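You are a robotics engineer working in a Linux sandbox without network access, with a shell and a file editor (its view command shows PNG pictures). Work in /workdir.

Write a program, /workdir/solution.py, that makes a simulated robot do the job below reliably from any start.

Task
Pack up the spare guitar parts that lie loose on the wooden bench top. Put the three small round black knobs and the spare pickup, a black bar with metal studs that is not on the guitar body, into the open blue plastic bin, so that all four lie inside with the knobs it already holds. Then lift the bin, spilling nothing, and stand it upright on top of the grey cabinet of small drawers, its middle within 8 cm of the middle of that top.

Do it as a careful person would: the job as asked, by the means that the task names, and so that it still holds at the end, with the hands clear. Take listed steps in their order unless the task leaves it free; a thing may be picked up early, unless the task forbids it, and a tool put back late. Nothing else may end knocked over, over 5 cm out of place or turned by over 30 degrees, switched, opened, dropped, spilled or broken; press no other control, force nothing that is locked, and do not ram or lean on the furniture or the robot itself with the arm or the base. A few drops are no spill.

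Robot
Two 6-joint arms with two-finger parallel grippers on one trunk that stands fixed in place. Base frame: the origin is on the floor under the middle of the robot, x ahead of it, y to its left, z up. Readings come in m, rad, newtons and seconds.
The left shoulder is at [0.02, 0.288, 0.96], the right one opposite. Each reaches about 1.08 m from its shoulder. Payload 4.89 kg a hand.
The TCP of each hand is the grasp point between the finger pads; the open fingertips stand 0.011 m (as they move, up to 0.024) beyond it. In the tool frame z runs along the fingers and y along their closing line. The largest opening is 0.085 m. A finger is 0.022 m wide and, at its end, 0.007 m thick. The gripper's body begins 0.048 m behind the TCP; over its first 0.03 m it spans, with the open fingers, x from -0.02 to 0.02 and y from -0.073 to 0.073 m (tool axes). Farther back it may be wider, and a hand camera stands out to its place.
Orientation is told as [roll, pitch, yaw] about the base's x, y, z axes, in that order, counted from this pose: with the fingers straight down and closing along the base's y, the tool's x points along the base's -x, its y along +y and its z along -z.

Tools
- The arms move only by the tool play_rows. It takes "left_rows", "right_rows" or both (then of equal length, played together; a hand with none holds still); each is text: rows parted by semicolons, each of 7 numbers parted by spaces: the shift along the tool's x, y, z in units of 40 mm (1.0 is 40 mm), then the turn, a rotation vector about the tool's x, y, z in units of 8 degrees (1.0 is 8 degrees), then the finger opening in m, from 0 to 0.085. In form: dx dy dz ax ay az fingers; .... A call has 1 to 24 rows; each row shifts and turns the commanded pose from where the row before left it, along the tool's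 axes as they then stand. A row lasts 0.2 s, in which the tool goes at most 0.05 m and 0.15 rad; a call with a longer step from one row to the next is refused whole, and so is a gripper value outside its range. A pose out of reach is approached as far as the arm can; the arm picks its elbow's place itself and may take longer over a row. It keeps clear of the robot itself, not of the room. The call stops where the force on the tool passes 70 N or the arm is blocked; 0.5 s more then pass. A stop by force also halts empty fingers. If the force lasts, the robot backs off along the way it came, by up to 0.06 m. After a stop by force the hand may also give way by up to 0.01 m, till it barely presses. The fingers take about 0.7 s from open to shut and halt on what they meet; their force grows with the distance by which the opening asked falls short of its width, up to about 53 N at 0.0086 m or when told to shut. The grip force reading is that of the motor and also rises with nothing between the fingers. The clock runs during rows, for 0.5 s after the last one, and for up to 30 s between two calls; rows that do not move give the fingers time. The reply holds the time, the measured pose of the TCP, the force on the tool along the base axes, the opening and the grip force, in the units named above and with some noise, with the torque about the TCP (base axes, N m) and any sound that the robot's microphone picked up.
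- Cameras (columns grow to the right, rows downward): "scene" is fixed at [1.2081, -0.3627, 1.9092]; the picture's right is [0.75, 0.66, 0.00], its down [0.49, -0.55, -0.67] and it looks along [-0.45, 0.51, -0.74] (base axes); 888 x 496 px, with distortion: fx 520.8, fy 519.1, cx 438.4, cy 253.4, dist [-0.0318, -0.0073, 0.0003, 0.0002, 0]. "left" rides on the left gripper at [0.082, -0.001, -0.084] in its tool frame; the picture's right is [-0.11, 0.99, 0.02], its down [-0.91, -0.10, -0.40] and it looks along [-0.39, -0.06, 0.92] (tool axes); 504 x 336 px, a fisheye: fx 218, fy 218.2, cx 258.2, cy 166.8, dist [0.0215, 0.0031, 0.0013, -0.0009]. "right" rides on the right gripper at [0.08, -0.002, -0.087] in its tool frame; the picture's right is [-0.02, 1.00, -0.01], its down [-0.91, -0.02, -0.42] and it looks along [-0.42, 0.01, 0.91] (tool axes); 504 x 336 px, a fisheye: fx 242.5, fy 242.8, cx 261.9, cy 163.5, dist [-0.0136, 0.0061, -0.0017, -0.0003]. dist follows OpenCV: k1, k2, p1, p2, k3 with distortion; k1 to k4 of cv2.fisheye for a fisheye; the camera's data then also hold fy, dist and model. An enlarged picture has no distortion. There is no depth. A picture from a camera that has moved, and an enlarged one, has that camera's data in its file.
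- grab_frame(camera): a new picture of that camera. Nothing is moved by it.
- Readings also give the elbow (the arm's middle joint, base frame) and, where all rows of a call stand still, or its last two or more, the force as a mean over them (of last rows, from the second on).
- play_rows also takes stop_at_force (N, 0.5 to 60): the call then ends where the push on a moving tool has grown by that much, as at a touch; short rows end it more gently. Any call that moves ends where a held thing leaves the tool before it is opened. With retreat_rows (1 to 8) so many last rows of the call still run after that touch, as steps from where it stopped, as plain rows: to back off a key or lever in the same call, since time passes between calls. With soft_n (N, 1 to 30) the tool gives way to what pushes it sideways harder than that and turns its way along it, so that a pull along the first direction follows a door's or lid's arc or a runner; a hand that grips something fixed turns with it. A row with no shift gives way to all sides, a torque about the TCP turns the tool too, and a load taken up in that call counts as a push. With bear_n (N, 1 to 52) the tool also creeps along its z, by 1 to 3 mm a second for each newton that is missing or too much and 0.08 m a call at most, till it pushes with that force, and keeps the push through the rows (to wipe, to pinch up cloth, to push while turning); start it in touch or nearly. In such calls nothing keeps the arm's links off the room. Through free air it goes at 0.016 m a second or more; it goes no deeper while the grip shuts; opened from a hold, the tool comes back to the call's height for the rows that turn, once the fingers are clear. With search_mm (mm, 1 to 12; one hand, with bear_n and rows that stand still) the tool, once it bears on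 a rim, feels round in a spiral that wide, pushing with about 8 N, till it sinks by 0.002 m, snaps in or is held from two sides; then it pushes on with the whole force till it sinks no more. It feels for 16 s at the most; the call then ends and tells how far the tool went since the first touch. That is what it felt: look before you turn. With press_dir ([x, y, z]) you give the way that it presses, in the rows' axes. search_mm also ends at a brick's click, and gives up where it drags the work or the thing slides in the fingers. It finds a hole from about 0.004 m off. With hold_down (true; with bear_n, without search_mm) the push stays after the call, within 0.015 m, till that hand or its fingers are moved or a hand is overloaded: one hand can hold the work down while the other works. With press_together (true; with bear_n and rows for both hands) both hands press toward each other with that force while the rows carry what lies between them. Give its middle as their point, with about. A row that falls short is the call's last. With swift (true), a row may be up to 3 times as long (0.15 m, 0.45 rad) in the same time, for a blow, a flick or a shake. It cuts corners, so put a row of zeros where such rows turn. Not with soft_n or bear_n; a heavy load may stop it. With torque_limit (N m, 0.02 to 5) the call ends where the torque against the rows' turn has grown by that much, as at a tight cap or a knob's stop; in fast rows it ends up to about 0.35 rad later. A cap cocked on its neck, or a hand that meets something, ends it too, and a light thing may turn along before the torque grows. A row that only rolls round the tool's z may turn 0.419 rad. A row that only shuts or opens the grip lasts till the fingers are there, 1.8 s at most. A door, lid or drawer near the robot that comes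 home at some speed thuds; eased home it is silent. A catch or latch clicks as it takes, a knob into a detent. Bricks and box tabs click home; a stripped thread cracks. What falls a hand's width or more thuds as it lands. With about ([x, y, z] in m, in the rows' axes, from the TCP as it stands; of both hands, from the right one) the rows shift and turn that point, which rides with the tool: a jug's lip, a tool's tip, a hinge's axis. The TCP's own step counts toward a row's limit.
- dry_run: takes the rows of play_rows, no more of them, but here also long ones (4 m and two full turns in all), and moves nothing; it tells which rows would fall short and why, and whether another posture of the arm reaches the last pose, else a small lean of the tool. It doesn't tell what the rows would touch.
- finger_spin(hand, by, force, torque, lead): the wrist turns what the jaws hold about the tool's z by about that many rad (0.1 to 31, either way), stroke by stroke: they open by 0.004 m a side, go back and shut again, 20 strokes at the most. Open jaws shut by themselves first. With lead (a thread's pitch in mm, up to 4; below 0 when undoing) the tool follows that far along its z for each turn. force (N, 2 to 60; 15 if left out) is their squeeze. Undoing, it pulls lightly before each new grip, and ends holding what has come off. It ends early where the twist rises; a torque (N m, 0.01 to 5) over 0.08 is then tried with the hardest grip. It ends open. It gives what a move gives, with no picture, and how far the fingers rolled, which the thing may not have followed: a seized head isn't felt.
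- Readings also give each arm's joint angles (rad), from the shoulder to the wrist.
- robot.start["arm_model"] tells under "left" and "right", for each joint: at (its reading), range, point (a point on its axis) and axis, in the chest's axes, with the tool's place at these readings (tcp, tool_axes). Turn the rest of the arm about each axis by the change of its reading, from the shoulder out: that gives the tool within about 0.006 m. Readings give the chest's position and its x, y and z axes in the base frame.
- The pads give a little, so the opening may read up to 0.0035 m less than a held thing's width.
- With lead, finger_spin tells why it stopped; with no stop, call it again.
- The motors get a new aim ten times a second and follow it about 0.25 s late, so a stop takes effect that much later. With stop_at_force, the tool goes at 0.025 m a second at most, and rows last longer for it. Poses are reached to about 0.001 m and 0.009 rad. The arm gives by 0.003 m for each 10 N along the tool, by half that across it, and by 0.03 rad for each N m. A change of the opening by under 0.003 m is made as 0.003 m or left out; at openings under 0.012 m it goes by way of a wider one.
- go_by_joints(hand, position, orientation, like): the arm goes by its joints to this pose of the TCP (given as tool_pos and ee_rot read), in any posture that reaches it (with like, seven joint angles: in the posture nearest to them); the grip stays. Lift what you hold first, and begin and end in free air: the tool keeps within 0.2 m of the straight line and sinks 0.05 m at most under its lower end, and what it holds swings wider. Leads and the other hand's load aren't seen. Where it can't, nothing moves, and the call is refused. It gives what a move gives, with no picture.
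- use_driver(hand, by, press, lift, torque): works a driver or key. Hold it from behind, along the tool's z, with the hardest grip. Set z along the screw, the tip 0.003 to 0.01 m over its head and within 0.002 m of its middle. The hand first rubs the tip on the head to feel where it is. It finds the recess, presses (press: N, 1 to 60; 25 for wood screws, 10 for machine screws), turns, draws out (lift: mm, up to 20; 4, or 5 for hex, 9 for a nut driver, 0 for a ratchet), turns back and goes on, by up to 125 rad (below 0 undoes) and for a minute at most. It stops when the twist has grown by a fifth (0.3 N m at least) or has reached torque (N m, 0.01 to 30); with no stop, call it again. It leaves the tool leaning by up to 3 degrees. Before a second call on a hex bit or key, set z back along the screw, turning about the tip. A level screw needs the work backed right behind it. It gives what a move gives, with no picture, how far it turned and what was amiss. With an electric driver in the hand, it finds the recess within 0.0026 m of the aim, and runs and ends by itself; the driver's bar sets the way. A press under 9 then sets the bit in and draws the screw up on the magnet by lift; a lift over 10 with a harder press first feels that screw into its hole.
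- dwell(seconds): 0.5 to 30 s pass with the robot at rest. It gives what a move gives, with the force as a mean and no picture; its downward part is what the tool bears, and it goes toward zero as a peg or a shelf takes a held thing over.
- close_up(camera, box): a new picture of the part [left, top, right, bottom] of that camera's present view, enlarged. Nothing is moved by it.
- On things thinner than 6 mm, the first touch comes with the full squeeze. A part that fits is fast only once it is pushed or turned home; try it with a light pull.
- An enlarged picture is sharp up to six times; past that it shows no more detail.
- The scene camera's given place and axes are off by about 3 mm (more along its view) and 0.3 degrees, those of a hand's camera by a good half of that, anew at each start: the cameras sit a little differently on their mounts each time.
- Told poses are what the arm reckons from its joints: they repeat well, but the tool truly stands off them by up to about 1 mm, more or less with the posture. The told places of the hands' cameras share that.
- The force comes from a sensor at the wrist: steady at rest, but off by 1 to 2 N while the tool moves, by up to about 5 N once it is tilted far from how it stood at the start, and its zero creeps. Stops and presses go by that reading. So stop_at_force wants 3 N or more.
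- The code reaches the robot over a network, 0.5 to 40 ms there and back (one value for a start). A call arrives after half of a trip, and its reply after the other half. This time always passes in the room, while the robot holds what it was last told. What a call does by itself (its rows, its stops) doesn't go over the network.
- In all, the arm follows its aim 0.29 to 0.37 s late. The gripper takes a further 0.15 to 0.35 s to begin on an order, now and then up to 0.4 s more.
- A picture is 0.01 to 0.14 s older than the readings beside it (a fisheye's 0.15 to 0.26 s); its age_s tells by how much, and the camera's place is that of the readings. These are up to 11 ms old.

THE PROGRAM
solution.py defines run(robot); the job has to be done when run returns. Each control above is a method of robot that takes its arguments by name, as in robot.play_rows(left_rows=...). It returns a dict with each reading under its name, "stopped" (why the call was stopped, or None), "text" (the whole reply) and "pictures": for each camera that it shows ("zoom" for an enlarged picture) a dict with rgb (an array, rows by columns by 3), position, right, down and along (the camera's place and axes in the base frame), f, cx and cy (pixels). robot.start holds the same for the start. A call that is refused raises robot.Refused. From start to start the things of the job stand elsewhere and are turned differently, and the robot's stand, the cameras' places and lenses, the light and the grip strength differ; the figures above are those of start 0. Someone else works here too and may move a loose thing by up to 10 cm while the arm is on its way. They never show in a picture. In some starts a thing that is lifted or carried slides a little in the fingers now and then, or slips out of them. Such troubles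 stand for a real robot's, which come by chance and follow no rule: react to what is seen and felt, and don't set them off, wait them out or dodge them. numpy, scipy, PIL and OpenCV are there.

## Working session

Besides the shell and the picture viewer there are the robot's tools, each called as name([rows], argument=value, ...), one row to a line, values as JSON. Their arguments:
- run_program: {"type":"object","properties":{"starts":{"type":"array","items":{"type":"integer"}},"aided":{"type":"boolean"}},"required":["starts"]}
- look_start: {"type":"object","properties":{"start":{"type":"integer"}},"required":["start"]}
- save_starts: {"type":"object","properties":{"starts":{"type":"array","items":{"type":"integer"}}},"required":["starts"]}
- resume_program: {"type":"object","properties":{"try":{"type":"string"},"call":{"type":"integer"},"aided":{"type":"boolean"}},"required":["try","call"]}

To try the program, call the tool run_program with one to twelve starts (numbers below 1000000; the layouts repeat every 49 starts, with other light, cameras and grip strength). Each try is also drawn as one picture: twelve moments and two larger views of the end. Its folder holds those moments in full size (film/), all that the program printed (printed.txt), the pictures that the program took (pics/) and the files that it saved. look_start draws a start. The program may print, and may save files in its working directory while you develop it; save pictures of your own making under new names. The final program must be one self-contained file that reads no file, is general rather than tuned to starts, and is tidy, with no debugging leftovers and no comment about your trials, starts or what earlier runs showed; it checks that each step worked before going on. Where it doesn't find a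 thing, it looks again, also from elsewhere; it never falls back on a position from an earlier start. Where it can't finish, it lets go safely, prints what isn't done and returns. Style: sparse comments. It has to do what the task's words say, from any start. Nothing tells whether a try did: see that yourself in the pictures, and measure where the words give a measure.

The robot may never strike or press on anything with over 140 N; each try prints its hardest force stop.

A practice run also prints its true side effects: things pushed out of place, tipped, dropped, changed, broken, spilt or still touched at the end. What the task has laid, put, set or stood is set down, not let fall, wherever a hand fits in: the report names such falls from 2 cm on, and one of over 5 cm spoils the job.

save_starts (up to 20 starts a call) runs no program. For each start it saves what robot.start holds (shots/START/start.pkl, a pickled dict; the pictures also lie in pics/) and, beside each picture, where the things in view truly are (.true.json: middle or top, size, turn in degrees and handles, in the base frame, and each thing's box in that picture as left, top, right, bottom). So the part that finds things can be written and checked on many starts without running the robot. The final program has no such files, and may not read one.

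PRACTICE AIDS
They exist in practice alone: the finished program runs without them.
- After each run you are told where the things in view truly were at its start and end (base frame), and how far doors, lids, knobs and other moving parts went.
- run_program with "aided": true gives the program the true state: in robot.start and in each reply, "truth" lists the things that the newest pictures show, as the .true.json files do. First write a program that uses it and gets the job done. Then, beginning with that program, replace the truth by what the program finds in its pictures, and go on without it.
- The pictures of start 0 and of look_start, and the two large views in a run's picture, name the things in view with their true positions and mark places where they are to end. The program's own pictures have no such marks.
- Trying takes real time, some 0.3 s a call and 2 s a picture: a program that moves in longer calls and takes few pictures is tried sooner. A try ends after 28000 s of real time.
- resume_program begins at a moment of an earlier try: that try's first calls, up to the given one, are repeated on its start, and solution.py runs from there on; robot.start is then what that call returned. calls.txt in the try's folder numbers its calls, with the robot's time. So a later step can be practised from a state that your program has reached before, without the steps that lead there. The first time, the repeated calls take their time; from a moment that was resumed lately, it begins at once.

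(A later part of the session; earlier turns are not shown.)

resume_program(try="018_start16", call=279, aided=true)

```text
start 16: the program ran to its end; ended at 706 s after 94 calls; force stops 0; side effects: none; picture: runs/019_start16/film.png
truly, at the start (base frame, m): control knob middle [0.33, 0.166, 0.821], turned -77.0 degrees; knob bin middle [0.774, -0.31, 0.874], turned -69.0 degrees; control knob middle [0.503, 0.065, 0.821], turned 176.0 degrees; control knob middle [0.43, -0.067, 0.821], turned -136.0 degrees; spare pickup middle [0.493, -0.036, 0.822], turned 126.0 degrees; parts cabinet top top [1.065, 0.501, 1.104], turned -51.0 degrees
truly, at the end (base frame, m): control knob middle [1.147, 0.499, 1.115], turned -61.0 degrees; knob bin middle [1.06, 0.499, 1.164], turned -66.0 degrees; control knob middle [1.13, 0.53, 1.115], turned 23.0 degrees; control knob middle [1.118, 0.553, 1.115], turned 84.0 degrees; spare pickup middle [1.104, 0.506, 1.116], turned -66.0 degrees; parts cabinet top top [1.065, 0.501, 1.104], turned -51.0 degrees; skirted knob middle [0.995, 0.465, 1.114], turned -19.0 degrees; barrel knob middle [1.003, 0.436, 1.114], turned 28.0 degrees; skirted knob middle [1.021, 0.521, 1.114], turned 75.0 degrees; sanding block middle [1.155, 0.412, 1.409], turned -52.0 degrees; barrel knob middle [1.039, 0.488, 1.114], turned 122.0 degrees; dome knob middle [1.045, 0.454, 1.117], turned 169.0 degrees; potentiometer middle [0.939, 0.589, 1.051], turned -51.0 degrees; barrel knob middle [1.056, 0.534, 1.114], turned -144.0 degrees; top left parts cabinet drawer middle [0.972, 0.607, 1.053], slid to 0.0 (shut 0.0, open 0.121); dome knob middle [1.077, 0.508, 1.117], turned -97.0 degrees
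truly, parts that move: E tuning key turns from 0 (shut) to 360 (open) degrees: -0 at the start, -0 to -0 on the way, -0 at the end; A tuning key turns from 0 (shut) to 360 (open) degrees: -0 at the start, -0 to -0 on the way, -0 at the end; D tuning key turns from 0 (shut) to 360 (open) degrees: -0 at the start, -0 to -0 on the way, -0 at the end; G tuning key turns from 0 (shut) to 360 (open) degrees: -0 at the start, -0 to -0 on the way, -0 at the end; winder crank turns from 0 (shut) to 360 (open) degrees: 0 at the start, 0 to 0 on the way, 0 at the end; winder bobbin turns from 0 (shut) to 360 (open) degrees: 0 at the start, 0 to 0 on the way, 0 at the end; top left parts cabinet drawer slides from 0 (shut) to 121 (open) mm: 0 at the start, 0 to 0 on the way, 0 at the end; top second parts cabinet drawer slides from 0 (shut) to 121 (open) mm: 0 at the start, 0 to 0 on the way, 0 at the end
Setback: the fingers met something on the way down to the pickup.
The bin is packed and stands on the cabinet.
```

```bash
cd /workdir && cat build.sh && wc -l src/* && cat src/50_job.py
```

```text
#!/bin/sh
cd /workdir
if [ "$1" = final ]; then cat src/*.py > solution.py; else cat src/*.py dev/rec.py dev/trace.py $1 > solution.py; fi
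python -c "import ast;ast.parse(open('solution.py').read())" && wc -l solution.py
   36 src/00_head.py
  174 src/10_geometry.py
  129 src/20_view.py
   84 src/21_bin.py
  102 src/22_bench.py
   62 src/23_cabinet.py
  111 src/24_parts.py
  210 src/30_arm.py
  201 src/40_plans.py
  516 src/50_job.py
 1625 total
# ---------------------------------------------------------------- the job

class Job:
    def __init__(self, robot):
        self.robot = robot
        self.arms = [Arm(robot, "left"), Arm(robot, "right")]
        self.bin = self.bench = self.cabinet = self.contents = None
        self.bin_in_doubt = self.shelved = False
        self.to_pack = Counter(knob=3, pickup=1)
        self.lost = Counter()  # parts that left the hand and were not seen in the bin
        self.unseen = Counter()  # those of them that left it over the bin
        self.under_way = None  # the kind of part that was taken up and is not yet counted
        self.taken_from = None  # the pose and opening with which the held thing can be put back
        self.leads, self.dismissed, self.failed_picks, self.failed_carries = [], [], [], []
        self.surveys = 0
        self.room_before_loss = None
        self.clearance = 0.04  # of the carried bin over the cabinet

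    # ---- moving and looking

    @property
    def safe_height(self):
        return self.bin.foot[2] + BIN_RIM * self.bin.scale + 0.035

    @property
    def cabinet_top(self):
        return self.cabinet.to_world(UP * CABINET_HEIGHT)

    @property
    def bin_on_bench(self):
        return self.bin.foot[2] < self.bench.height + CABINET_HEIGHT / 2

    def use(self, arm):
        self.arm = arm
        for other in self.arms:
            if other is not arm and np.linalg.norm(other.pose[:3] - other.rest_pose[:3]) > 0.02:
                other.travel(other.rest_pose, self.safe_height)

    def in_reach(self, points):
        return np.min([level_distance(points, arm.base) for arm in self.arms], axis=0) < 0.92

    def scene(self, trust=1.0):
        return View(self.robot.grab_frame(camera="scene")["pictures"]["scene"], trust=trust)

    def look_at(self, target, distance, radius, direction=-UP):
        height = self.safe_height + 0.025
        options = [(*arm.viewpoint(target, direction, distance, height), arm) for arm in self.arms]
        cost, pose, arm = min(options, key=lambda option: option[0] + 0.15 * (option[2] is not self.arm))
        if np.isinf(cost):
            raise Setback("no camera can be brought to a place that has to be seen")
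        self.use(arm)
        arm.opening = 0.085
        arm.travel(pose, height)
        return arm.zoom(target, radius)

    def overviews(self):
        """Pictures from all three cameras, first as the hands stand and then from other places."""
        yield [self.scene()] + [arm.look() for arm in self.arms]
        for turn, lean in ((0, 20), (35, 25), (-35, 25)):
            for arm in sorted(self.arms, key=lambda arm: arm is not self.arm):
                arm.travel(np.array([0.5, arm.side * 0.28, arm.base[2] + 0.42, turn * DEG, lean * DEG, 0]), 0)
            yield [self.scene()] + [arm.look() for arm in self.arms]

    def withdraw(self):
        """Raise the hand over the bin's rim, and take it out from under the shelf if it is at the cabinet."""
        arm = self.arm
        if arm.from_cabinet(arm.pose) < 0:
            arm.try_go(*arm.way_out(arm.pose, self.safe_height + 0.01), step=0.02)
        else:
            arm.try_go(arm.way_to(arm.pose, self.safe_height)[0], step=0.015)

    # ---- getting to know the place

    def lay_out(self, corner, margin):
        self.bench = Bench(corner)
        for arm, other in zip(self.arms, self.arms[::-1]):
            arm.keep_shoulder_off(self.bench, margin)
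            other.posts = arm.resting_posts()

    def find_bench(self):
        for views in self.overviews():
            bin_ = spot_bin(views)
            corner = bin_ and spot_corner(views, bin_)
            if corner:
                break
        else:
            raise Setback("the blue bin was not found on a bench")
        self.bin = bin_
        self.lay_out(corner, 0.025)
        self.bench.update(self.look_at(corner.to_world([0.25, 0.18, 0]), 0.4, 0.28), bin_)
        bin_.foot[2] = corner.foot[2] = self.feel_bench()
        self.bin = fit_bin(views, bin_, PLACE_AND_SCALE, (0.03, 0.02, 0.01))[0]
        self.lay_out(spot_corner(views, self.bin) or corner, 0.003)
        self.measure_bin(PLACE_AND_SCALE)

    def feel_bench(self):
        arm, spots = self.arm, self.bench.chart.points[::8, ::8].reshape(-1, 3)
        poses = np.hstack([spots + UP * tip_length(0.02), np.zeros_like(spots)])
        merit = np.min([self.bench.room()(spots), 0.4 * distance_to_bin(self.bin, spots) - 0.02,
                        2 * arm.slack(poses)], axis=0)
        if merit.max() < 0.025:
            raise Setback("no bare spot was seen on the bench")
        pose = poses[merit.argmax()]
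        arm.opening = 0.02
        arm.travel(shifted(pose, UP * 0.09), self.safe_height)
        if arm.feel_down(shifted(pose, -UP * 0.08)) < 0.002:
            raise Setback("the bench top was not felt")
        height = arm.pose[2] - tip_length(arm.width)
        self.withdraw()
        return height

    def find_cabinet(self):
        views = []
        ahead = self.bench.corner.yaw
        for arm in self.arms:
            self.use(arm)
            for swing, turn in ((-25, 35), (20, 10), (0, 60), (0, -20)):
                place = arm.base + 0.45 * heading(ahead + (40 + arm.side * swing) * DEG)
                direction = unit(heading(ahead + (45 + arm.side * turn) * DEG) - 0.7 * UP)
                target = at_height(place, self.bench.height + 0.5) + 0.5 * direction
                cost, pose = arm.viewpoint(target, direction, 0.5, self.bench.height + 0.39)
                if np.isinf(cost):
                    continue
                arm.opening = 0.085
                arm.travel(pose, self.safe_height)
                views.append(arm.look())
                cabinet = len(views) > 1 and spot_cabinet(views[-2:], self.bench, self.bin.scale)
                if cabinet:
                    close = arm.zoom(cabinet.to_world(UP * CABINET_HEIGHT / 2), 0.33)
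                    cabinet, share = fit_cabinet(views[-2:] + [close, self.scene()], cabinet, PLACE_AND_SCALE)
                    if share > 0.6:
                        self.cabinet = self.arms[0].cabinet = self.arms[1].cabinet = cabinet
                        return
        raise Setback("the drawer cabinet was not found")

    def spot_bin_again(self):
        found = next(filter(None, map(spot_bin, self.overviews())), None)
        if not found:
            raise Setback("the bin was not found standing anywhere")
        levels = [self.bench.height] + ([self.cabinet_top[2]] if self.cabinet else [])
        level = min(levels, key=lambda z: abs(z - found.foot[2]))
        self.bin = Body.upright(at_height(found.foot, level), found.yaw, self.bin.scale)

    def measure_bin(self, free=PLACE):
        """Look into the bin from above; returns the area of its floor that is newly covered."""
        for _ in range(4):
            view = self.look_at(self.bin.to_world([-0.01, 0, BIN_RIM]), 0.28, 0.19)
            expected, seen = self.bin, track_bin([view], self.bin, free)
            if not seen:
                self.spot_bin_again()
                continue
            self.bin = seen
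            if displacement(seen, expected) < 0.03:
                break
        else:
            raise Setback("the bin was not seen standing on the bench")
        self.bin_in_doubt = False
        self.bench.update(view, self.bin)
        before, self.contents = self.contents, bin_contents(view, self.bin)
        return 0.0 if before is None else newly_covered(before, self.contents)

    # ---- finding the parts

    def parts_in(self, view, middle, radius):
        plan = Plan(at_height(middle, self.bench.height), radius, 0.002)
        allowed = (self.bench.from_edge(plan.points) > -0.01) & (distance_to_bin(self.bin, plan.points) > 0)
        allowed &= sample(bin_silhouette(view, self.bin), view.project(plan.points)) < 0.5
        return spot_parts(view, plan, allowed, self.bin.scale)

    def scan(self, middle, distance, radius, direction=-UP):
        view = self.look_at(middle, distance, radius, direction)
        self.bench.update(view, self.bin)
        room, missing = self.bench.room(unseen_is_free=True), self.to_pack & self.lost
        parts = [with_credit_for_place(part, room, self.room_before_loss if missing[part.kind] else None)
                 for part in self.parts_in(view, middle, radius * 1.1) if self.in_reach(part.body.foot)]
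        self.leads += parts
        return parts

    def survey(self):
        steps = np.arange((0.15, 0.06, 0.24)[self.surveys % 3], 1.2, 0.28)
        spots = self.bench.corner.to_world(combinations(steps, steps, [0]))
        before_cabinet = self.cabinet.to_local(spots)[:, 1] < -CABINET_Y - 0.25
        self.surveys += 1
        self.leads, self.dismissed = [], []
        for spot in sorted(spots[self.in_reach(spots) & before_cabinet], key=lambda spot: -self.arm.side * spot[1]):
            self.scan(spot, 0.44, 0.27)
        if self.surveys > 1:
            sides = self.bin.to_world(heading(np.arange(4) * np.pi / 2) * [BIN_X + 0.05, BIN_Y + 0.05, 0])
            for spot in sides[self.in_reach(sides)]:
                self.scan(spot, 0.38, 0.2, 0.15 * unit(self.bin.foot - spot) - UP)

    def forget(self, place):
        self.leads = [lead for lead in self.leads if level_distance(lead.body.foot, place) > 0.02]

    def follow_leads(self, kind, known):
        """Look closely at the likeliest places until one more part of this kind is certain."""
        for _ in range(6):
            passed = self.dismissed + [part.body.foot for part in known]
            leads = [lead for lead in self.leads if lead.kind == kind and lead.score > WORTH_A_LOOK
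                     and all(level_distance(lead.body.foot, place) > 0.015 for place in passed)]
            if not leads:
                break
            place = max(leads, key=by_score).body.foot
            self.forget(place)
            for direction in (-UP, 0.25 * unit(self.bin.foot - place) - UP):
                near = [part for part in self.scan(place, 0.32, 0.13, direction)
                        if part.kind == kind and level_distance(part.body.foot, place) < 0.04
                        and all(level_distance(part.body.foot, other.body.foot) > 0.015 for other in known)]
                if near and max(near, key=by_score).score > SURE:
                    return max(near, key=by_score)
            self.dismissed += [place] + [part.body.foot for part in near]
            self.forget(place)
        return None

    def loose_parts(self):
        """The parts that are still to be packed, each as just seen from near."""
        found = []
        for attempt in range(4):
            if attempt or not self.leads:
                self.survey()
            for kind, count in self.to_pack.items():
                for _ in range(count):
                    part = self.follow_leads(kind, found)
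                    if not part:
                        break
                    found.append(part)
                    yield part
            if found:
                return

    # ---- packing the parts

    def transfer_for(self, part, bin_):
        room, floor_room = self.bench.room(), BIN_FLOOR.room(~self.contents)
        transfers = [plan_transfer(arm, part, bin_, room, floor_room, self.failed_picks) for arm in self.arms]
        return min(transfers, key=lambda transfer: transfer.cost + 0.2 * (transfer.arm is not self.arm))

    def pack_next_part(self):
        """Pack a part that is easy to bring over; where none is, try to stand the bin better first."""
        transfers = []
        for part in self.loose_parts():
            transfers.append(self.transfer_for(part, self.bin))
            if transfers[-1].cost < EASY_TRANSFER:
                break
        if not transfers:
            if self.to_pack - self.unseen:
                raise Impasse("no more loose parts were found")
            print("A part that left the hand over the bin was not seen in it, but is not on the bench either.")
            self.to_pack.clear()
            return
        cost, arm, part, pose = min(transfers, key=by_cost)
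        tries = sum(level_distance(failed, part.body.foot) < 0.025 for failed in self.failed_picks)
        if tries > 1 and tries % 2 == 0 and self.drag_clear(part):
            return
        if cost >= EASY_TRANSFER and self.shift_bin(
                part.body.foot, lambda bin_: self.transfer_for(part, bin_).cost < min(cost - 1.5, 7)):
            return
        if pose is None:
            raise Setback(f"a {part.kind} lies where no hand can take it to the bin")
        self.use(arm)
        self.pick(part, pose)
        self.put_in_bin(part.kind, world_to_tool(pose, part_hull(part)))

    def drag_clear(self, part):
        """Slide a part away from what keeps the fingers from it; tells whether a hand could get at it."""
        self.bench.clear(part_hull(part))
        drags = [plan_drag(arm, part, self.bin, self.bench.room()) for arm in self.arms]
        cost, arm, start, end = min(drags, key=by_cost)
        if np.isinf(cost):
            return False
        self.failed_picks.append(start)
        self.use(arm)
        arm.opening = 0
        arm.travel(arm.over(start, self.safe_height), self.safe_height)
        if arm.feel_down(shifted(start, -0.008 * UP), force=3) < 0.002:
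            raise Setback(f"the {part.kind} was not felt where it was seen")
        arm.try_go(at_height(end, arm.pose[2]), step=0.004, bear_n=4)
        self.withdraw()
        return True

    def holds(self, kind):
        return 0.6 < self.arm.width / (PINCHES[kind].width * self.bin.scale) < 1.25

    def pick(self, part, pose):
        arm, place = self.arm, part.body.foot
        arm.opening = 0.085
        arm.travel(arm.over(pose, self.safe_height), self.safe_height)
        near = [other for other in self.parts_in(arm.zoom(place, 0.09), place, 0.06)
                if other.kind == part.kind and level_distance(other.body.foot, place) < 0.012
                and abs(np.sin(other.body.yaw - part.body.yaw)) < 0.15]
        if not near:
            self.failed_picks.append(pose)
            raise Setback(f"the {part.kind} is not where it was seen")
        pose = shifted(pose, 0.7 * (max(near, key=by_score).body.foot - place))
        above = arm.over(pose, self.safe_height)
        opening = arm.opening = PINCHES[part.kind].width * part.body.scale + PICK_PLAY
        arm.go(above)
        if arm.feel_down(pose) > 0.004:
            self.failed_picks.append(pose)
            raise Setback(f"the fingers met something on the way down to the {part.kind}")
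        self.taken_from = pose, opening
        arm.grip(0)
        if not self.holds(part.kind):
            self.failed_picks.append(pose)
            raise Setback(f"the {part.kind} was not gripped")
        self.under_way = part.kind
        self.forget(place)
        self.bench.clear(part_hull(part))
        arm.go(above, step=0.03)

    def put_in_bin(self, kind, held):
        arm, failed = self.arm, []
        floor_room = BIN_FLOOR.room(~self.contents)
        for _ in range(6):
            pose = plan_release(arm, kind, held, self.bin, floor_room, failed).pose
            if pose is None:
                break
            arm.travel(arm.over(pose, self.safe_height - 0.01), self.safe_height - 0.01)
            moved = moved_bin([arm.look([held]), self.scene(FAR_TRUST)], self.bin)
            if moved:
                self.bin = moved
                continue
            short = arm.feel_down(pose, force=3)
            if not self.holds(kind):
                raise Setback(f"the {kind} slipped out of the fingers")
            if short < 0.006 + 0.003 * len(failed):
                self.release(PINCHES[kind].width * self.bin.scale + RELEASE_PLAY)
                return
            failed.append(pose)
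            self.withdraw()
        raise Setback(f"the {kind} could not be lowered into the bin")

    def count_part(self):
        """Count the part that was taken up if it left the hand at the bin and the bin has gained it."""
        at_bin = distance_to_bin(self.bin, at_height(self.arm.pose[:3], self.bench.height)) < 0.04
        room_before = self.bench.room()
        gained = self.measure_bin()
        kind, self.under_way = self.under_way, None
        x, y, _ = PINCHES[kind].half_size
        if not at_bin or gained < 1.5 * x * y:
            self.lost[kind] += 1
            self.unseen[kind] += at_bin
            self.leads, self.room_before_loss = [], room_before
            raise Setback(f"the {kind} has not arrived in the bin")
        self.to_pack[kind] -= 1

    # ---- moving the bin

    def grip_bin(self, arm, start):
        """Pinch the bin's wall; returns the force reading without its weight."""
        self.use(arm)
        arm.opening = WALL_OPENING
        if self.bin_on_bench:
            arm.travel(arm.over(start, self.safe_height), self.safe_height)
        else:
            outside, *way_in = arm.way_out(start, self.safe_height + 0.01)[::-1]
            arm.travel(outside, self.safe_height)
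            arm.go(*way_in, step=0.0125, stop_at_force=12)
        if arm.feel_down(start) > 0.005:
            raise Setback("the fingers met something on the way down to the bin's rim")
        unloaded = arm.upward_force()
        self.taken_from = start, WALL_OPENING
        if not 0.0005 < arm.grip(0) < 0.009:
            raise Setback("the bin's wall was not gripped")
        if moved_bin([arm.look(), self.scene(FAR_TRUST)], self.bin):
            raise Setback("the bin is not where it was seen")
        return unloaded

    def carry_bin(self, carry, height):
        """Take the bin by its rim, carry it with its foot at this height and set it down by touch."""
        _, arm, start, end = carry
        self.failed_carries.append(start)
        unloaded = self.grip_bin(arm, start)
        raised = shifted(start, UP * (height - self.bin.foot[2]))
        arm.go(shifted(start, UP * 0.025), step=0.012)
        if unloaded - arm.upward_force() < 1:
            raise Setback("the bin did not come up with the hand")
        way = arm.route([raised, at_height(end, raised[2])], 0.025)
        arm.go(raised, way[-12:][0], step=0.025)
        if not arm.try_go(way[-1], step=0.0125, stop_at_force=12):
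            self.clearance = min(self.clearance + 0.015 * bool(arm.reading["stopped"]), 0.07)
            raise Setback("the bin did not arrive over its place")
        if arm.feel_down(shifted(end, -UP * 0.025), force=6) < 0.002:
            raise Setback("nothing was felt under the bin")
        self.bin = moved_with(self.bin, start, end)
        self.failed_carries.clear()
        self.release(WALL_OPENING)

    def shift_bin(self, goal, is_better):
        """Move the bin to a clear place on the bench that passes the test; tells whether there was one."""
        bin_, steps = self.bin, np.arange(-0.4, 0.41, 0.02)
        now = np.array([*bin_.foot, bin_.yaw])
        stands = now + combinations(steps, steps, [0], np.arange(-180, 180, 15) * DEG)
        room = self.bench.room()(bin_footprints(stands, bin_.scale)).min(1)
        base = min((arm.base for arm in self.arms), key=lambda base: level_distance(base, goal))
        effort = (abs(level_distance(stands, base) - 0.64) + 0.3 * level_distance(stands, now)
                  + 0.03 * abs(stands[:, 3] - now[3]) + 0.15 * shortfall(room, 0.03))
        stands, effort = stands[room > 0.008], effort[room > 0.008]
        parts = [part_hull(lead) for lead in self.leads if lead.score > SURE and self.to_pack[lead.kind]]
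        if parts:
            from_parts = spatial.KDTree(np.vstack(parts)).query(bin_footprints(stands, bin_.scale))[0].min(1)
            effort += 0.5 * shortfall(from_parts, 0.08)
        stands = stands[np.argsort(effort)]
        for _ in range(24):
            if not len(stands):
                break
            stand = stands[0]
            way = bin_footprints(np.linspace(now, stand, 12)[2:], bin_.scale)
            blocked = (self.bench.room(unseen_is_free=True)(way) < 0.005) & (self.bench.from_edge(way) > 0.015)
            height = bin_.foot[2] + (0.07 if blocked.any() else 0.03)
            carry = min((plan_carry(arm, bin_, stand[None], np.zeros(1), height, self.failed_carries)
                         for arm in self.arms), key=by_cost)
            if carry.start is not None and is_better(Body.upright(stand[:3], stand[3], bin_.scale)):
                self.carry_bin(carry, height)
                self.measure_bin()
                return True
            stands = stands[level_distance(stands, stand) + 0.08 * abs(wrap(stands[:, 3] - stand[3])) > 0.06]
        return False

    def shelve_bin(self):
        def best_carry(bin_):
            return min((plan_shelving(arm, bin_, height, self.failed_carries) for arm in self.arms), key=by_cost)

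        height = self.cabinet_top[2] + self.clearance
        carry = best_carry(self.bin)
        if carry.cost >= EASY_CARRY and self.bin_on_bench and self.shift_bin(
                self.cabinet_top, lambda bin_: best_carry(bin_).cost < carry.cost - 1):
            return
        if carry.start is None:
            raise Setback("no grip takes the bin to the middle of the cabinet")
        self.carry_bin(carry, height)

    def check_shelved(self):
        """Look at the bin on the cabinet, and move it again if it stands too far from the middle."""
        top = self.cabinet_top
        across = unit((top - self.arm.base) * [1, 1, 0])
        for aside in (0, 0.5, -0.5):
            direction = across + aside * np.cross(UP, across) - 0.5 * UP
            views = [self.look_at(top + UP * BIN_RIM / 2, 0.5, 0.26, direction), self.scene(FAR_TRUST)]
            seen = track_bin(views, self.bin) or track_bin(views[:1], self.bin)
            if seen:
                break
        else:
            self.spot_bin_again()
            raise Setback("the bin was not seen standing upright on the cabinet")
        self.bin = seen
        self.shelved = level_distance(seen.foot, top) < 0.068
        if not self.shelved:
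            self.shelve_bin()

    # ---- the whole

    def release(self, opening):
        self.arm.grip(opening)
        self.taken_from = None
        self.withdraw()

    def let_go(self):
        """Put back whatever is held and take the hand away."""
        arm = self.arm
        if self.taken_from:
            pose, opening = self.taken_from
            if arm.width > 0.001 and np.linalg.norm(arm.pose[:3] - pose[:3]) > 0.01:
                self.withdraw()
                arm.try_go(*arm.way_to(arm.over(pose, self.safe_height), self.safe_height), step=0.025)
                arm.feel_down(at_height(arm.pose, pose[2]))
            self.release(opening)
        elif self.bin:
            self.withdraw()

    def next_step(self):
        if self.contents is None:
            self.find_bench()
        elif self.cabinet is None:
            self.find_cabinet()
        elif self.under_way:
            self.count_part()
        elif not self.bin_on_bench:
            self.check_shelved()
        elif self.bin_in_doubt:
            self.measure_bin()
        elif any(self.to_pack.values()):
            self.pack_next_part()
        else:
            self.shelve_bin()

    def work(self):
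        setbacks = Counter()
        for _ in range(MOST_STEPS):
            try:
                self.next_step()
            except (Setback, self.robot.Refused) as setback:
                print(f"Setback: {setback}.")
                self.let_go()
                self.bin_in_doubt = True
                setbacks[str(setback)] += 1
                if isinstance(setback, Impasse) or setbacks[str(setback)] > MOST_REPEATS:
                    return
            if self.shelved:
                return

    def report(self):
        undone = [f"{count} {kind}(s) not in the bin" for kind, count in self.to_pack.items() if count]
        if not self.shelved:
            undone.append("the bin does not stand in the middle of the cabinet's top")
        print(f"Not done: {'; '.join(undone)}." if undone else "The bin is packed and stands on the cabinet.")


def run(robot):
    job = Job(robot)
    try:
        job.work()
    finally:
        job.let_go()
        job.report()
```

```bash
cd /workdir && cat src/00_head.py src/30_arm.py
```

```text
"""Pack the loose knobs and the spare pickup into the blue bin and stand the bin on the drawer cabinet.

A pose is [x, y, z, yaw, lean, roll]; a positive lean points the fingers towards the yaw direction.
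Shapes are given at a nominal size; their scale and all places are measured in each run.
"""
from collections import Counter, namedtuple
from dataclasses import dataclass

import cv2
import numpy as np
from scipy import ndimage, optimize, spatial
from scipy.spatial.transform import Rotation

UP = np.array([0.0, 0.0, 1.0])
FINGERS_DOWN = np.diag([-1.0, 1.0, -1.0])
DEG = np.pi / 180

BIN_X, BIN_Y, BIN_RIM, BIN_LIP = 0.124, 0.0785, 0.132, 0.073  # half length, half width, heights; +x is the low front
BIN_WALL, BIN_RETURN = 0.003, 0.012
CABINET_X, CABINET_Y, CABINET_HEIGHT = 0.21, 0.083, 0.312  # half length, half depth, height; -y is the drawer side
KNOB_RADIUS, KNOB_HEIGHT = 0.0125, 0.017
PICKUP_X, PICKUP_Y, PICKUP_HEIGHT = 0.0495, 0.01, 0.019

PLACE, PLACE_AND_SCALE = (0, 1, 3), (0, 1, 3, 6)  # what a fit may change, of [x, y, z, yaw, lean, roll, scale]
FAR_TRUST = 0.4  # the weight of the scene camera beside a hand camera that is close by
MOST_STEPS, MOST_REPEATS = 60, 6


class Setback(Exception):
    """A step did not work as planned."""


class Impasse(Setback):
    """A step did not work, and trying it again would not help."""


# ---------------------------------------------------------------- the arms

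Posture = namedtuple("Posture", "bearing radius spare swing twist joints")


class Arm:
    def __init__(self, robot, name):
        self.robot, self.name = robot, name
        self.side = 1 if name == "left" else -1
        self.reading = robot.start
        model = robot.start["arm_model"][name]
        point, axis = np.array(model["point"]), np.array(model["axis"])
        self.base = point[0] + robot.start["chest position"]
        self.upper_arm, self.forearm = (np.linalg.norm(np.cross(point[b] - point[a], axis[1]))
                                        for a, b in ((1, 3), (3, 4)))
        self.wrist_offset = abs((point[5] - point[0]) @ axis[1])
        self.wrist_length = abs((point[6] - point[4]) @ axis[5])
        self.hand_length = abs((model["tcp"] - point[5]) @ axis[6])
        self.pose = self.measured
        self.opening = 0.085
        self.last_bearing = 110 * DEG
        self.posts = np.array([self.base * [1, -1, 1]])  # the feet of upright lines to keep away from
        self.unreached = []
        self.cabinet = None
        self.lens = (robot.start["pictures"][name]["position"] - self.pose[:3]) @ tool_axes(self.pose)

    @property
    def measured(self):
        roll, pitch, yaw = self.reading[self.name + "_ee_rot"]
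        return np.array([*self.reading[self.name + "_tool_pos"], yaw, -pitch, roll])

    @property
    def width(self):
        return self.reading[self.name + "_width"]

    def outline(self, opening):
        return hand_points(opening, self.lens)

    def posture(self, poses):
        """Elbow-up inverse kinematics: the arm's bearing, its spare reach, two wrist angles and wrist points."""
        axes = tool_axes(poses)
        x, z = axes[..., 0], axes[..., 2]
        wrist = poses[..., :3] - self.hand_length * z - self.base
        radius = np.hypot(wrist[..., 0], wrist[..., 1])
        bearing = np.arctan2(wrist[..., 1], wrist[..., 0])
        bearing = bearing + self.side * np.arcsin(np.minimum(self.wrist_offset / radius, 1))
        ahead, aside = heading(bearing), heading(bearing + np.pi / 2)
        link = unit(np.cross(z, aside))
        forearm_end = wrist - self.wrist_length * link + self.side * self.wrist_offset * aside
        return Posture(bearing=bearing, radius=radius,
                       spare=self.upper_arm + self.forearm - np.linalg.norm(forearm_end, axis=-1),
                       swing=np.arcsin(np.clip((z * aside).sum(-1), -1, 1)),
                       twist=np.arctan2((x * np.cross(z, link)).sum(-1), -(x * link).sum(-1)),
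                       joints=np.stack([wrist, wrist - self.wrist_length * link, forearm_end], -2) + self.base)

    def slack(self, poses):
        """How comfortably poses are reached, roughly in metres; negative where they are not."""
        posture = self.posture(poses)
        hand = tool_to_world(poses, np.array([0 * self.lens, self.lens]))
        to_posts = np.concatenate([hand, posture.joints], -2)[..., None, :] - self.posts
        to_posts[..., 2] = np.minimum(to_posts[..., 2], 0)
        unlike = [level_distance(poses, pose) + 0.1 * abs(wrap(poses[..., 3:] - pose[3:])).sum(-1) - 0.05
                  for pose in self.unreached[-3:]]
        return np.min([posture.spare - 0.008,
                       0.4 * (posture.radius - 0.225),
                       level_distance(hand, self.base).min(-1) - 0.2,
                       posture.joints[..., 0, 0] - 0.16,
                       0.1 * (57 * DEG - abs(self.side * posture.swing + 5 * DEG)),
                       0.1 * (165 * DEG - abs(posture.twist)),
                       0.2 * (66 * DEG + self.side * posture.bearing),
                       0.2 * (self.last_bearing - self.side * posture.bearing),
                       np.linalg.norm(to_posts, axis=-1).min((-2, -1)) - 0.21,
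                       *unlike], axis=0)

    def from_cabinet(self, poses):
        """How far hand and wrist keep in front of the cabinet, and so of the wall and its shelves."""
        if self.cabinet is None:
            return np.ones(poses.shape[:-1])
        points = np.concatenate([poses[..., None, :3], self.posture(poses).joints], -2)
        return self.cabinet.scale * (-CABINET_Y - self.cabinet.to_local(points)[..., 1]).min(-1) - 0.12

    def keep_shoulder_off(self, bench, margin):
        """Limit the outward swing where it would bring the shoulder's housing against the bench's edge."""
        depth = max(self.base[2] - bench.height - margin, 0)
        half_width = np.sqrt(max(0.06 ** 2 - depth ** 2, 0))
        bearings = np.arange(0, 110) * DEG
        housing = (self.base + (0.197 + margin) * heading(self.side * (bearings - np.pi / 2))
                   + half_width * heading(self.side * bearings))
        self.last_bearing = bearings[(bench.from_edge(housing) > 0) & (half_width > 0)].min(initial=110 * DEG)

    @property
    def rest_pose(self):
        direction = self.side * min(25 * DEG, self.last_bearing - 27 * DEG)
        return np.array([*(self.base + 0.35 * heading(direction) + 0.5 * UP), direction, 0, 0])

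    def resting_posts(self):
        """Where the hand and the upper arm rise up when the arm rests."""
        inward = heading(self.posture(self.rest_pose).bearing - self.side * np.pi / 2)
        return np.array([self.rest_pose[:3], self.base + 0.15 * inward])

    def unwound(self, pose):
        """The same pose, with the yaw that the last joint reaches without passing its limit."""
        posture = self.posture(pose)
        yaw = posture.bearing + posture.twist
        return np.array([*pose[:3], yaw + wrap(pose[3] - yaw), *pose[4:]])

    def route(self, poses, step):
        """Poses one row apart along straight legs, bent where these would leave the arm's reach."""
        corners = [self.unwound(np.asarray(pose, float)) for pose in poses]
        path = np.vstack([np.linspace(a, b, 60) for a, b in zip(corners, corners[1:])])
        ends = self.posture(path[[0, -1]])
        for _ in range(14):
            posture = self.posture(path)
            push = (np.minimum(posture.spare - min(0.012, *ends.spare), 0)
                    - np.minimum(posture.radius - min(0.34, *ends.radius), 0))
            path[:, :3] += push[:, None] * heading(posture.bearing)
        changes = np.diff(path, axis=0)
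        effort = np.maximum(np.linalg.norm(changes[:, :3], axis=1), abs(changes[:, 3:]).sum(1) / 3.2) / step
        progress = np.concatenate([[0], np.cumsum(effort + 1e-9)])
        marks = np.linspace(0, progress[-1], int(progress[-1]) + 2)
        return np.stack([np.interp(marks, progress, column) for column in path.T], 1)

    def _play(self, path, **options):
        axes = tool_axes(path)
        shifts = np.einsum("ni,nij->nj", np.diff(path[:, :3], axis=0), axes[:-1]) / 0.04
        turns = Rotation.from_matrix(np.swapaxes(axes[:-1], 1, 2) @ axes[1:]).as_rotvec() / (8 * DEG)
        rows = ";".join(" ".join(f"{value:.5f}" for value in (*shift, *turn, self.opening))
                        for shift, turn in zip(shifts, turns))
        self.reading = self.robot.play_rows(**{self.name + "_rows": rows}, **options)
        miss = self.measured - path[-1]
        miss[3:] = wrap(miss[3:])
        arrived = not self.reading["stopped"] and abs(miss[:3]).max() < 0.006 and abs(miss[3:]).max() < 0.06
        # Rows build on the commanded pose, which the readings only show with the joints' play.
        self.pose = path[-1] + (0.25 if arrived else 1) * miss
        return arrived

    def try_go(self, *poses, step=0.04, **options):
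        path = self.route([self.pose, *poses], step)
        return all(self._play(path[i:i + 25], **options) for i in range(0, len(path) - 1, 24))

    def go(self, *poses, **options):
        if not self.try_go(*poses, **options):
            if not self.reading["stopped"]:
                self.unreached.append(poses[-1])
            raise Setback(f"the {self.name} arm did not arrive ({self.reading['stopped'] or 'out of reach'})")

    def over(self, pose, height):
        """The pose, moved up or down until the hand's lowest point is at this height."""
        return shifted(pose, UP * (height - tool_to_world(pose, self.outline(0.02))[:, 2].min()))

    def way_to(self, pose, height):
        """The corners of a way on which the whole hand keeps above this height."""
        top = max(self.over(self.pose, height)[2], self.over(pose, height)[2], self.pose[2], pose[2])
        return at_height(self.pose, top), at_height(pose, top), pose

    def way_out(self, pose, height):
        """The corners of a low way from a pose at the cabinet: up to this height, then back towards the base."""
        height = max(height, pose[2] + 0.02)
        clear = shifted(at_height(pose, height), -0.04 * heading(pose[3]))
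        outside = shifted(clear, 0.3 * unit((self.base - pose[:3]) * [1, 1, 0]))
        return at_height(pose, max(height - 0.03, pose[2])), clear, outside

    def travel(self, pose, height):
        self.go(*self.way_to(pose, height))

    def feel_down(self, pose, force=4):
        """Go down until something is touched; returns the height that was left."""
        self.try_go(pose, step=0.005, stop_at_force=force)
        return self.pose[2] - pose[2]

    def grip(self, opening):
        self.opening = float(np.clip(opening, 0, 0.085))
        self._play(np.tile(self.pose, (3, 1)))
        return self.width

    def upward_force(self):
        self.reading = self.robot.dwell(seconds=0.6)
        return self.reading[self.name + "_force"][2]

    def view(self, picture, held=()):
        finger = finger_points(self.width)
        clouds = [finger, finger * [1, -1, 1], combinations([-0.02, 0.02], [-0.04, 0.04], [-0.048, -0.08]), *held]
        return View(picture, [tool_to_world(self.measured, cloud) for cloud in clouds])

    def look(self, held=()):
        self.reading = self.robot.dwell(seconds=0.5)
        return self.view(self.robot.grab_frame(camera=self.name)["pictures"][self.name], held)

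    def zoom(self, target, radius):
        """An enlarged picture of the ball of this radius around the target."""
        wide = self.look()
        middle, half = wide.project(target), wide.focal[0] * np.arctan(radius / np.linalg.norm(target - wide.position))
        box = np.clip([*(middle - half), *(middle + half)], 0, np.tile(wide.clear.shape[::-1], 2) - 1)
        return self.view(self.robot.close_up(camera=self.name, box=[int(v) for v in box])["pictures"]["zoom"])

    def viewpoint(self, target, direction, distance, lowest):
        """The cost and pose of the best view of the target, past the fingers and nearly along the direction."""
        angles = combinations(np.arange(-180, 180, 15), np.arange(-50, 71, 10), np.arange(-40, 41, 10)) * DEG
        axes = rotation(angles) @ FINGERS_DOWN
        sight = axes @ [-np.sin(11 * DEG), 0, np.cos(11 * DEG)]
        poses = np.hstack([target - distance * sight - axes @ self.lens, angles])
        twist = self.posture(poses).twist
        cost = (np.arccos(np.clip(sight @ unit(direction), -1, 1)) + 0.15 * abs(angles[:, 2])
                + 0.04 * abs(twist - self.posture(self.pose).twist) + 0.02 * abs(twist)
                + 2 * np.maximum(-self.side * poses[:, 1] - 0.1 * poses[:, 0], 0))
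        too_low = tool_to_world(poses, self.outline(0.085))[..., 2].min(1) < lowest
        cost[too_low | (self.slack(poses) < 0.005) | (self.from_cabinet(poses) < 0)] = np.inf
        return cost.min(), poses[cost.argmin()]
```

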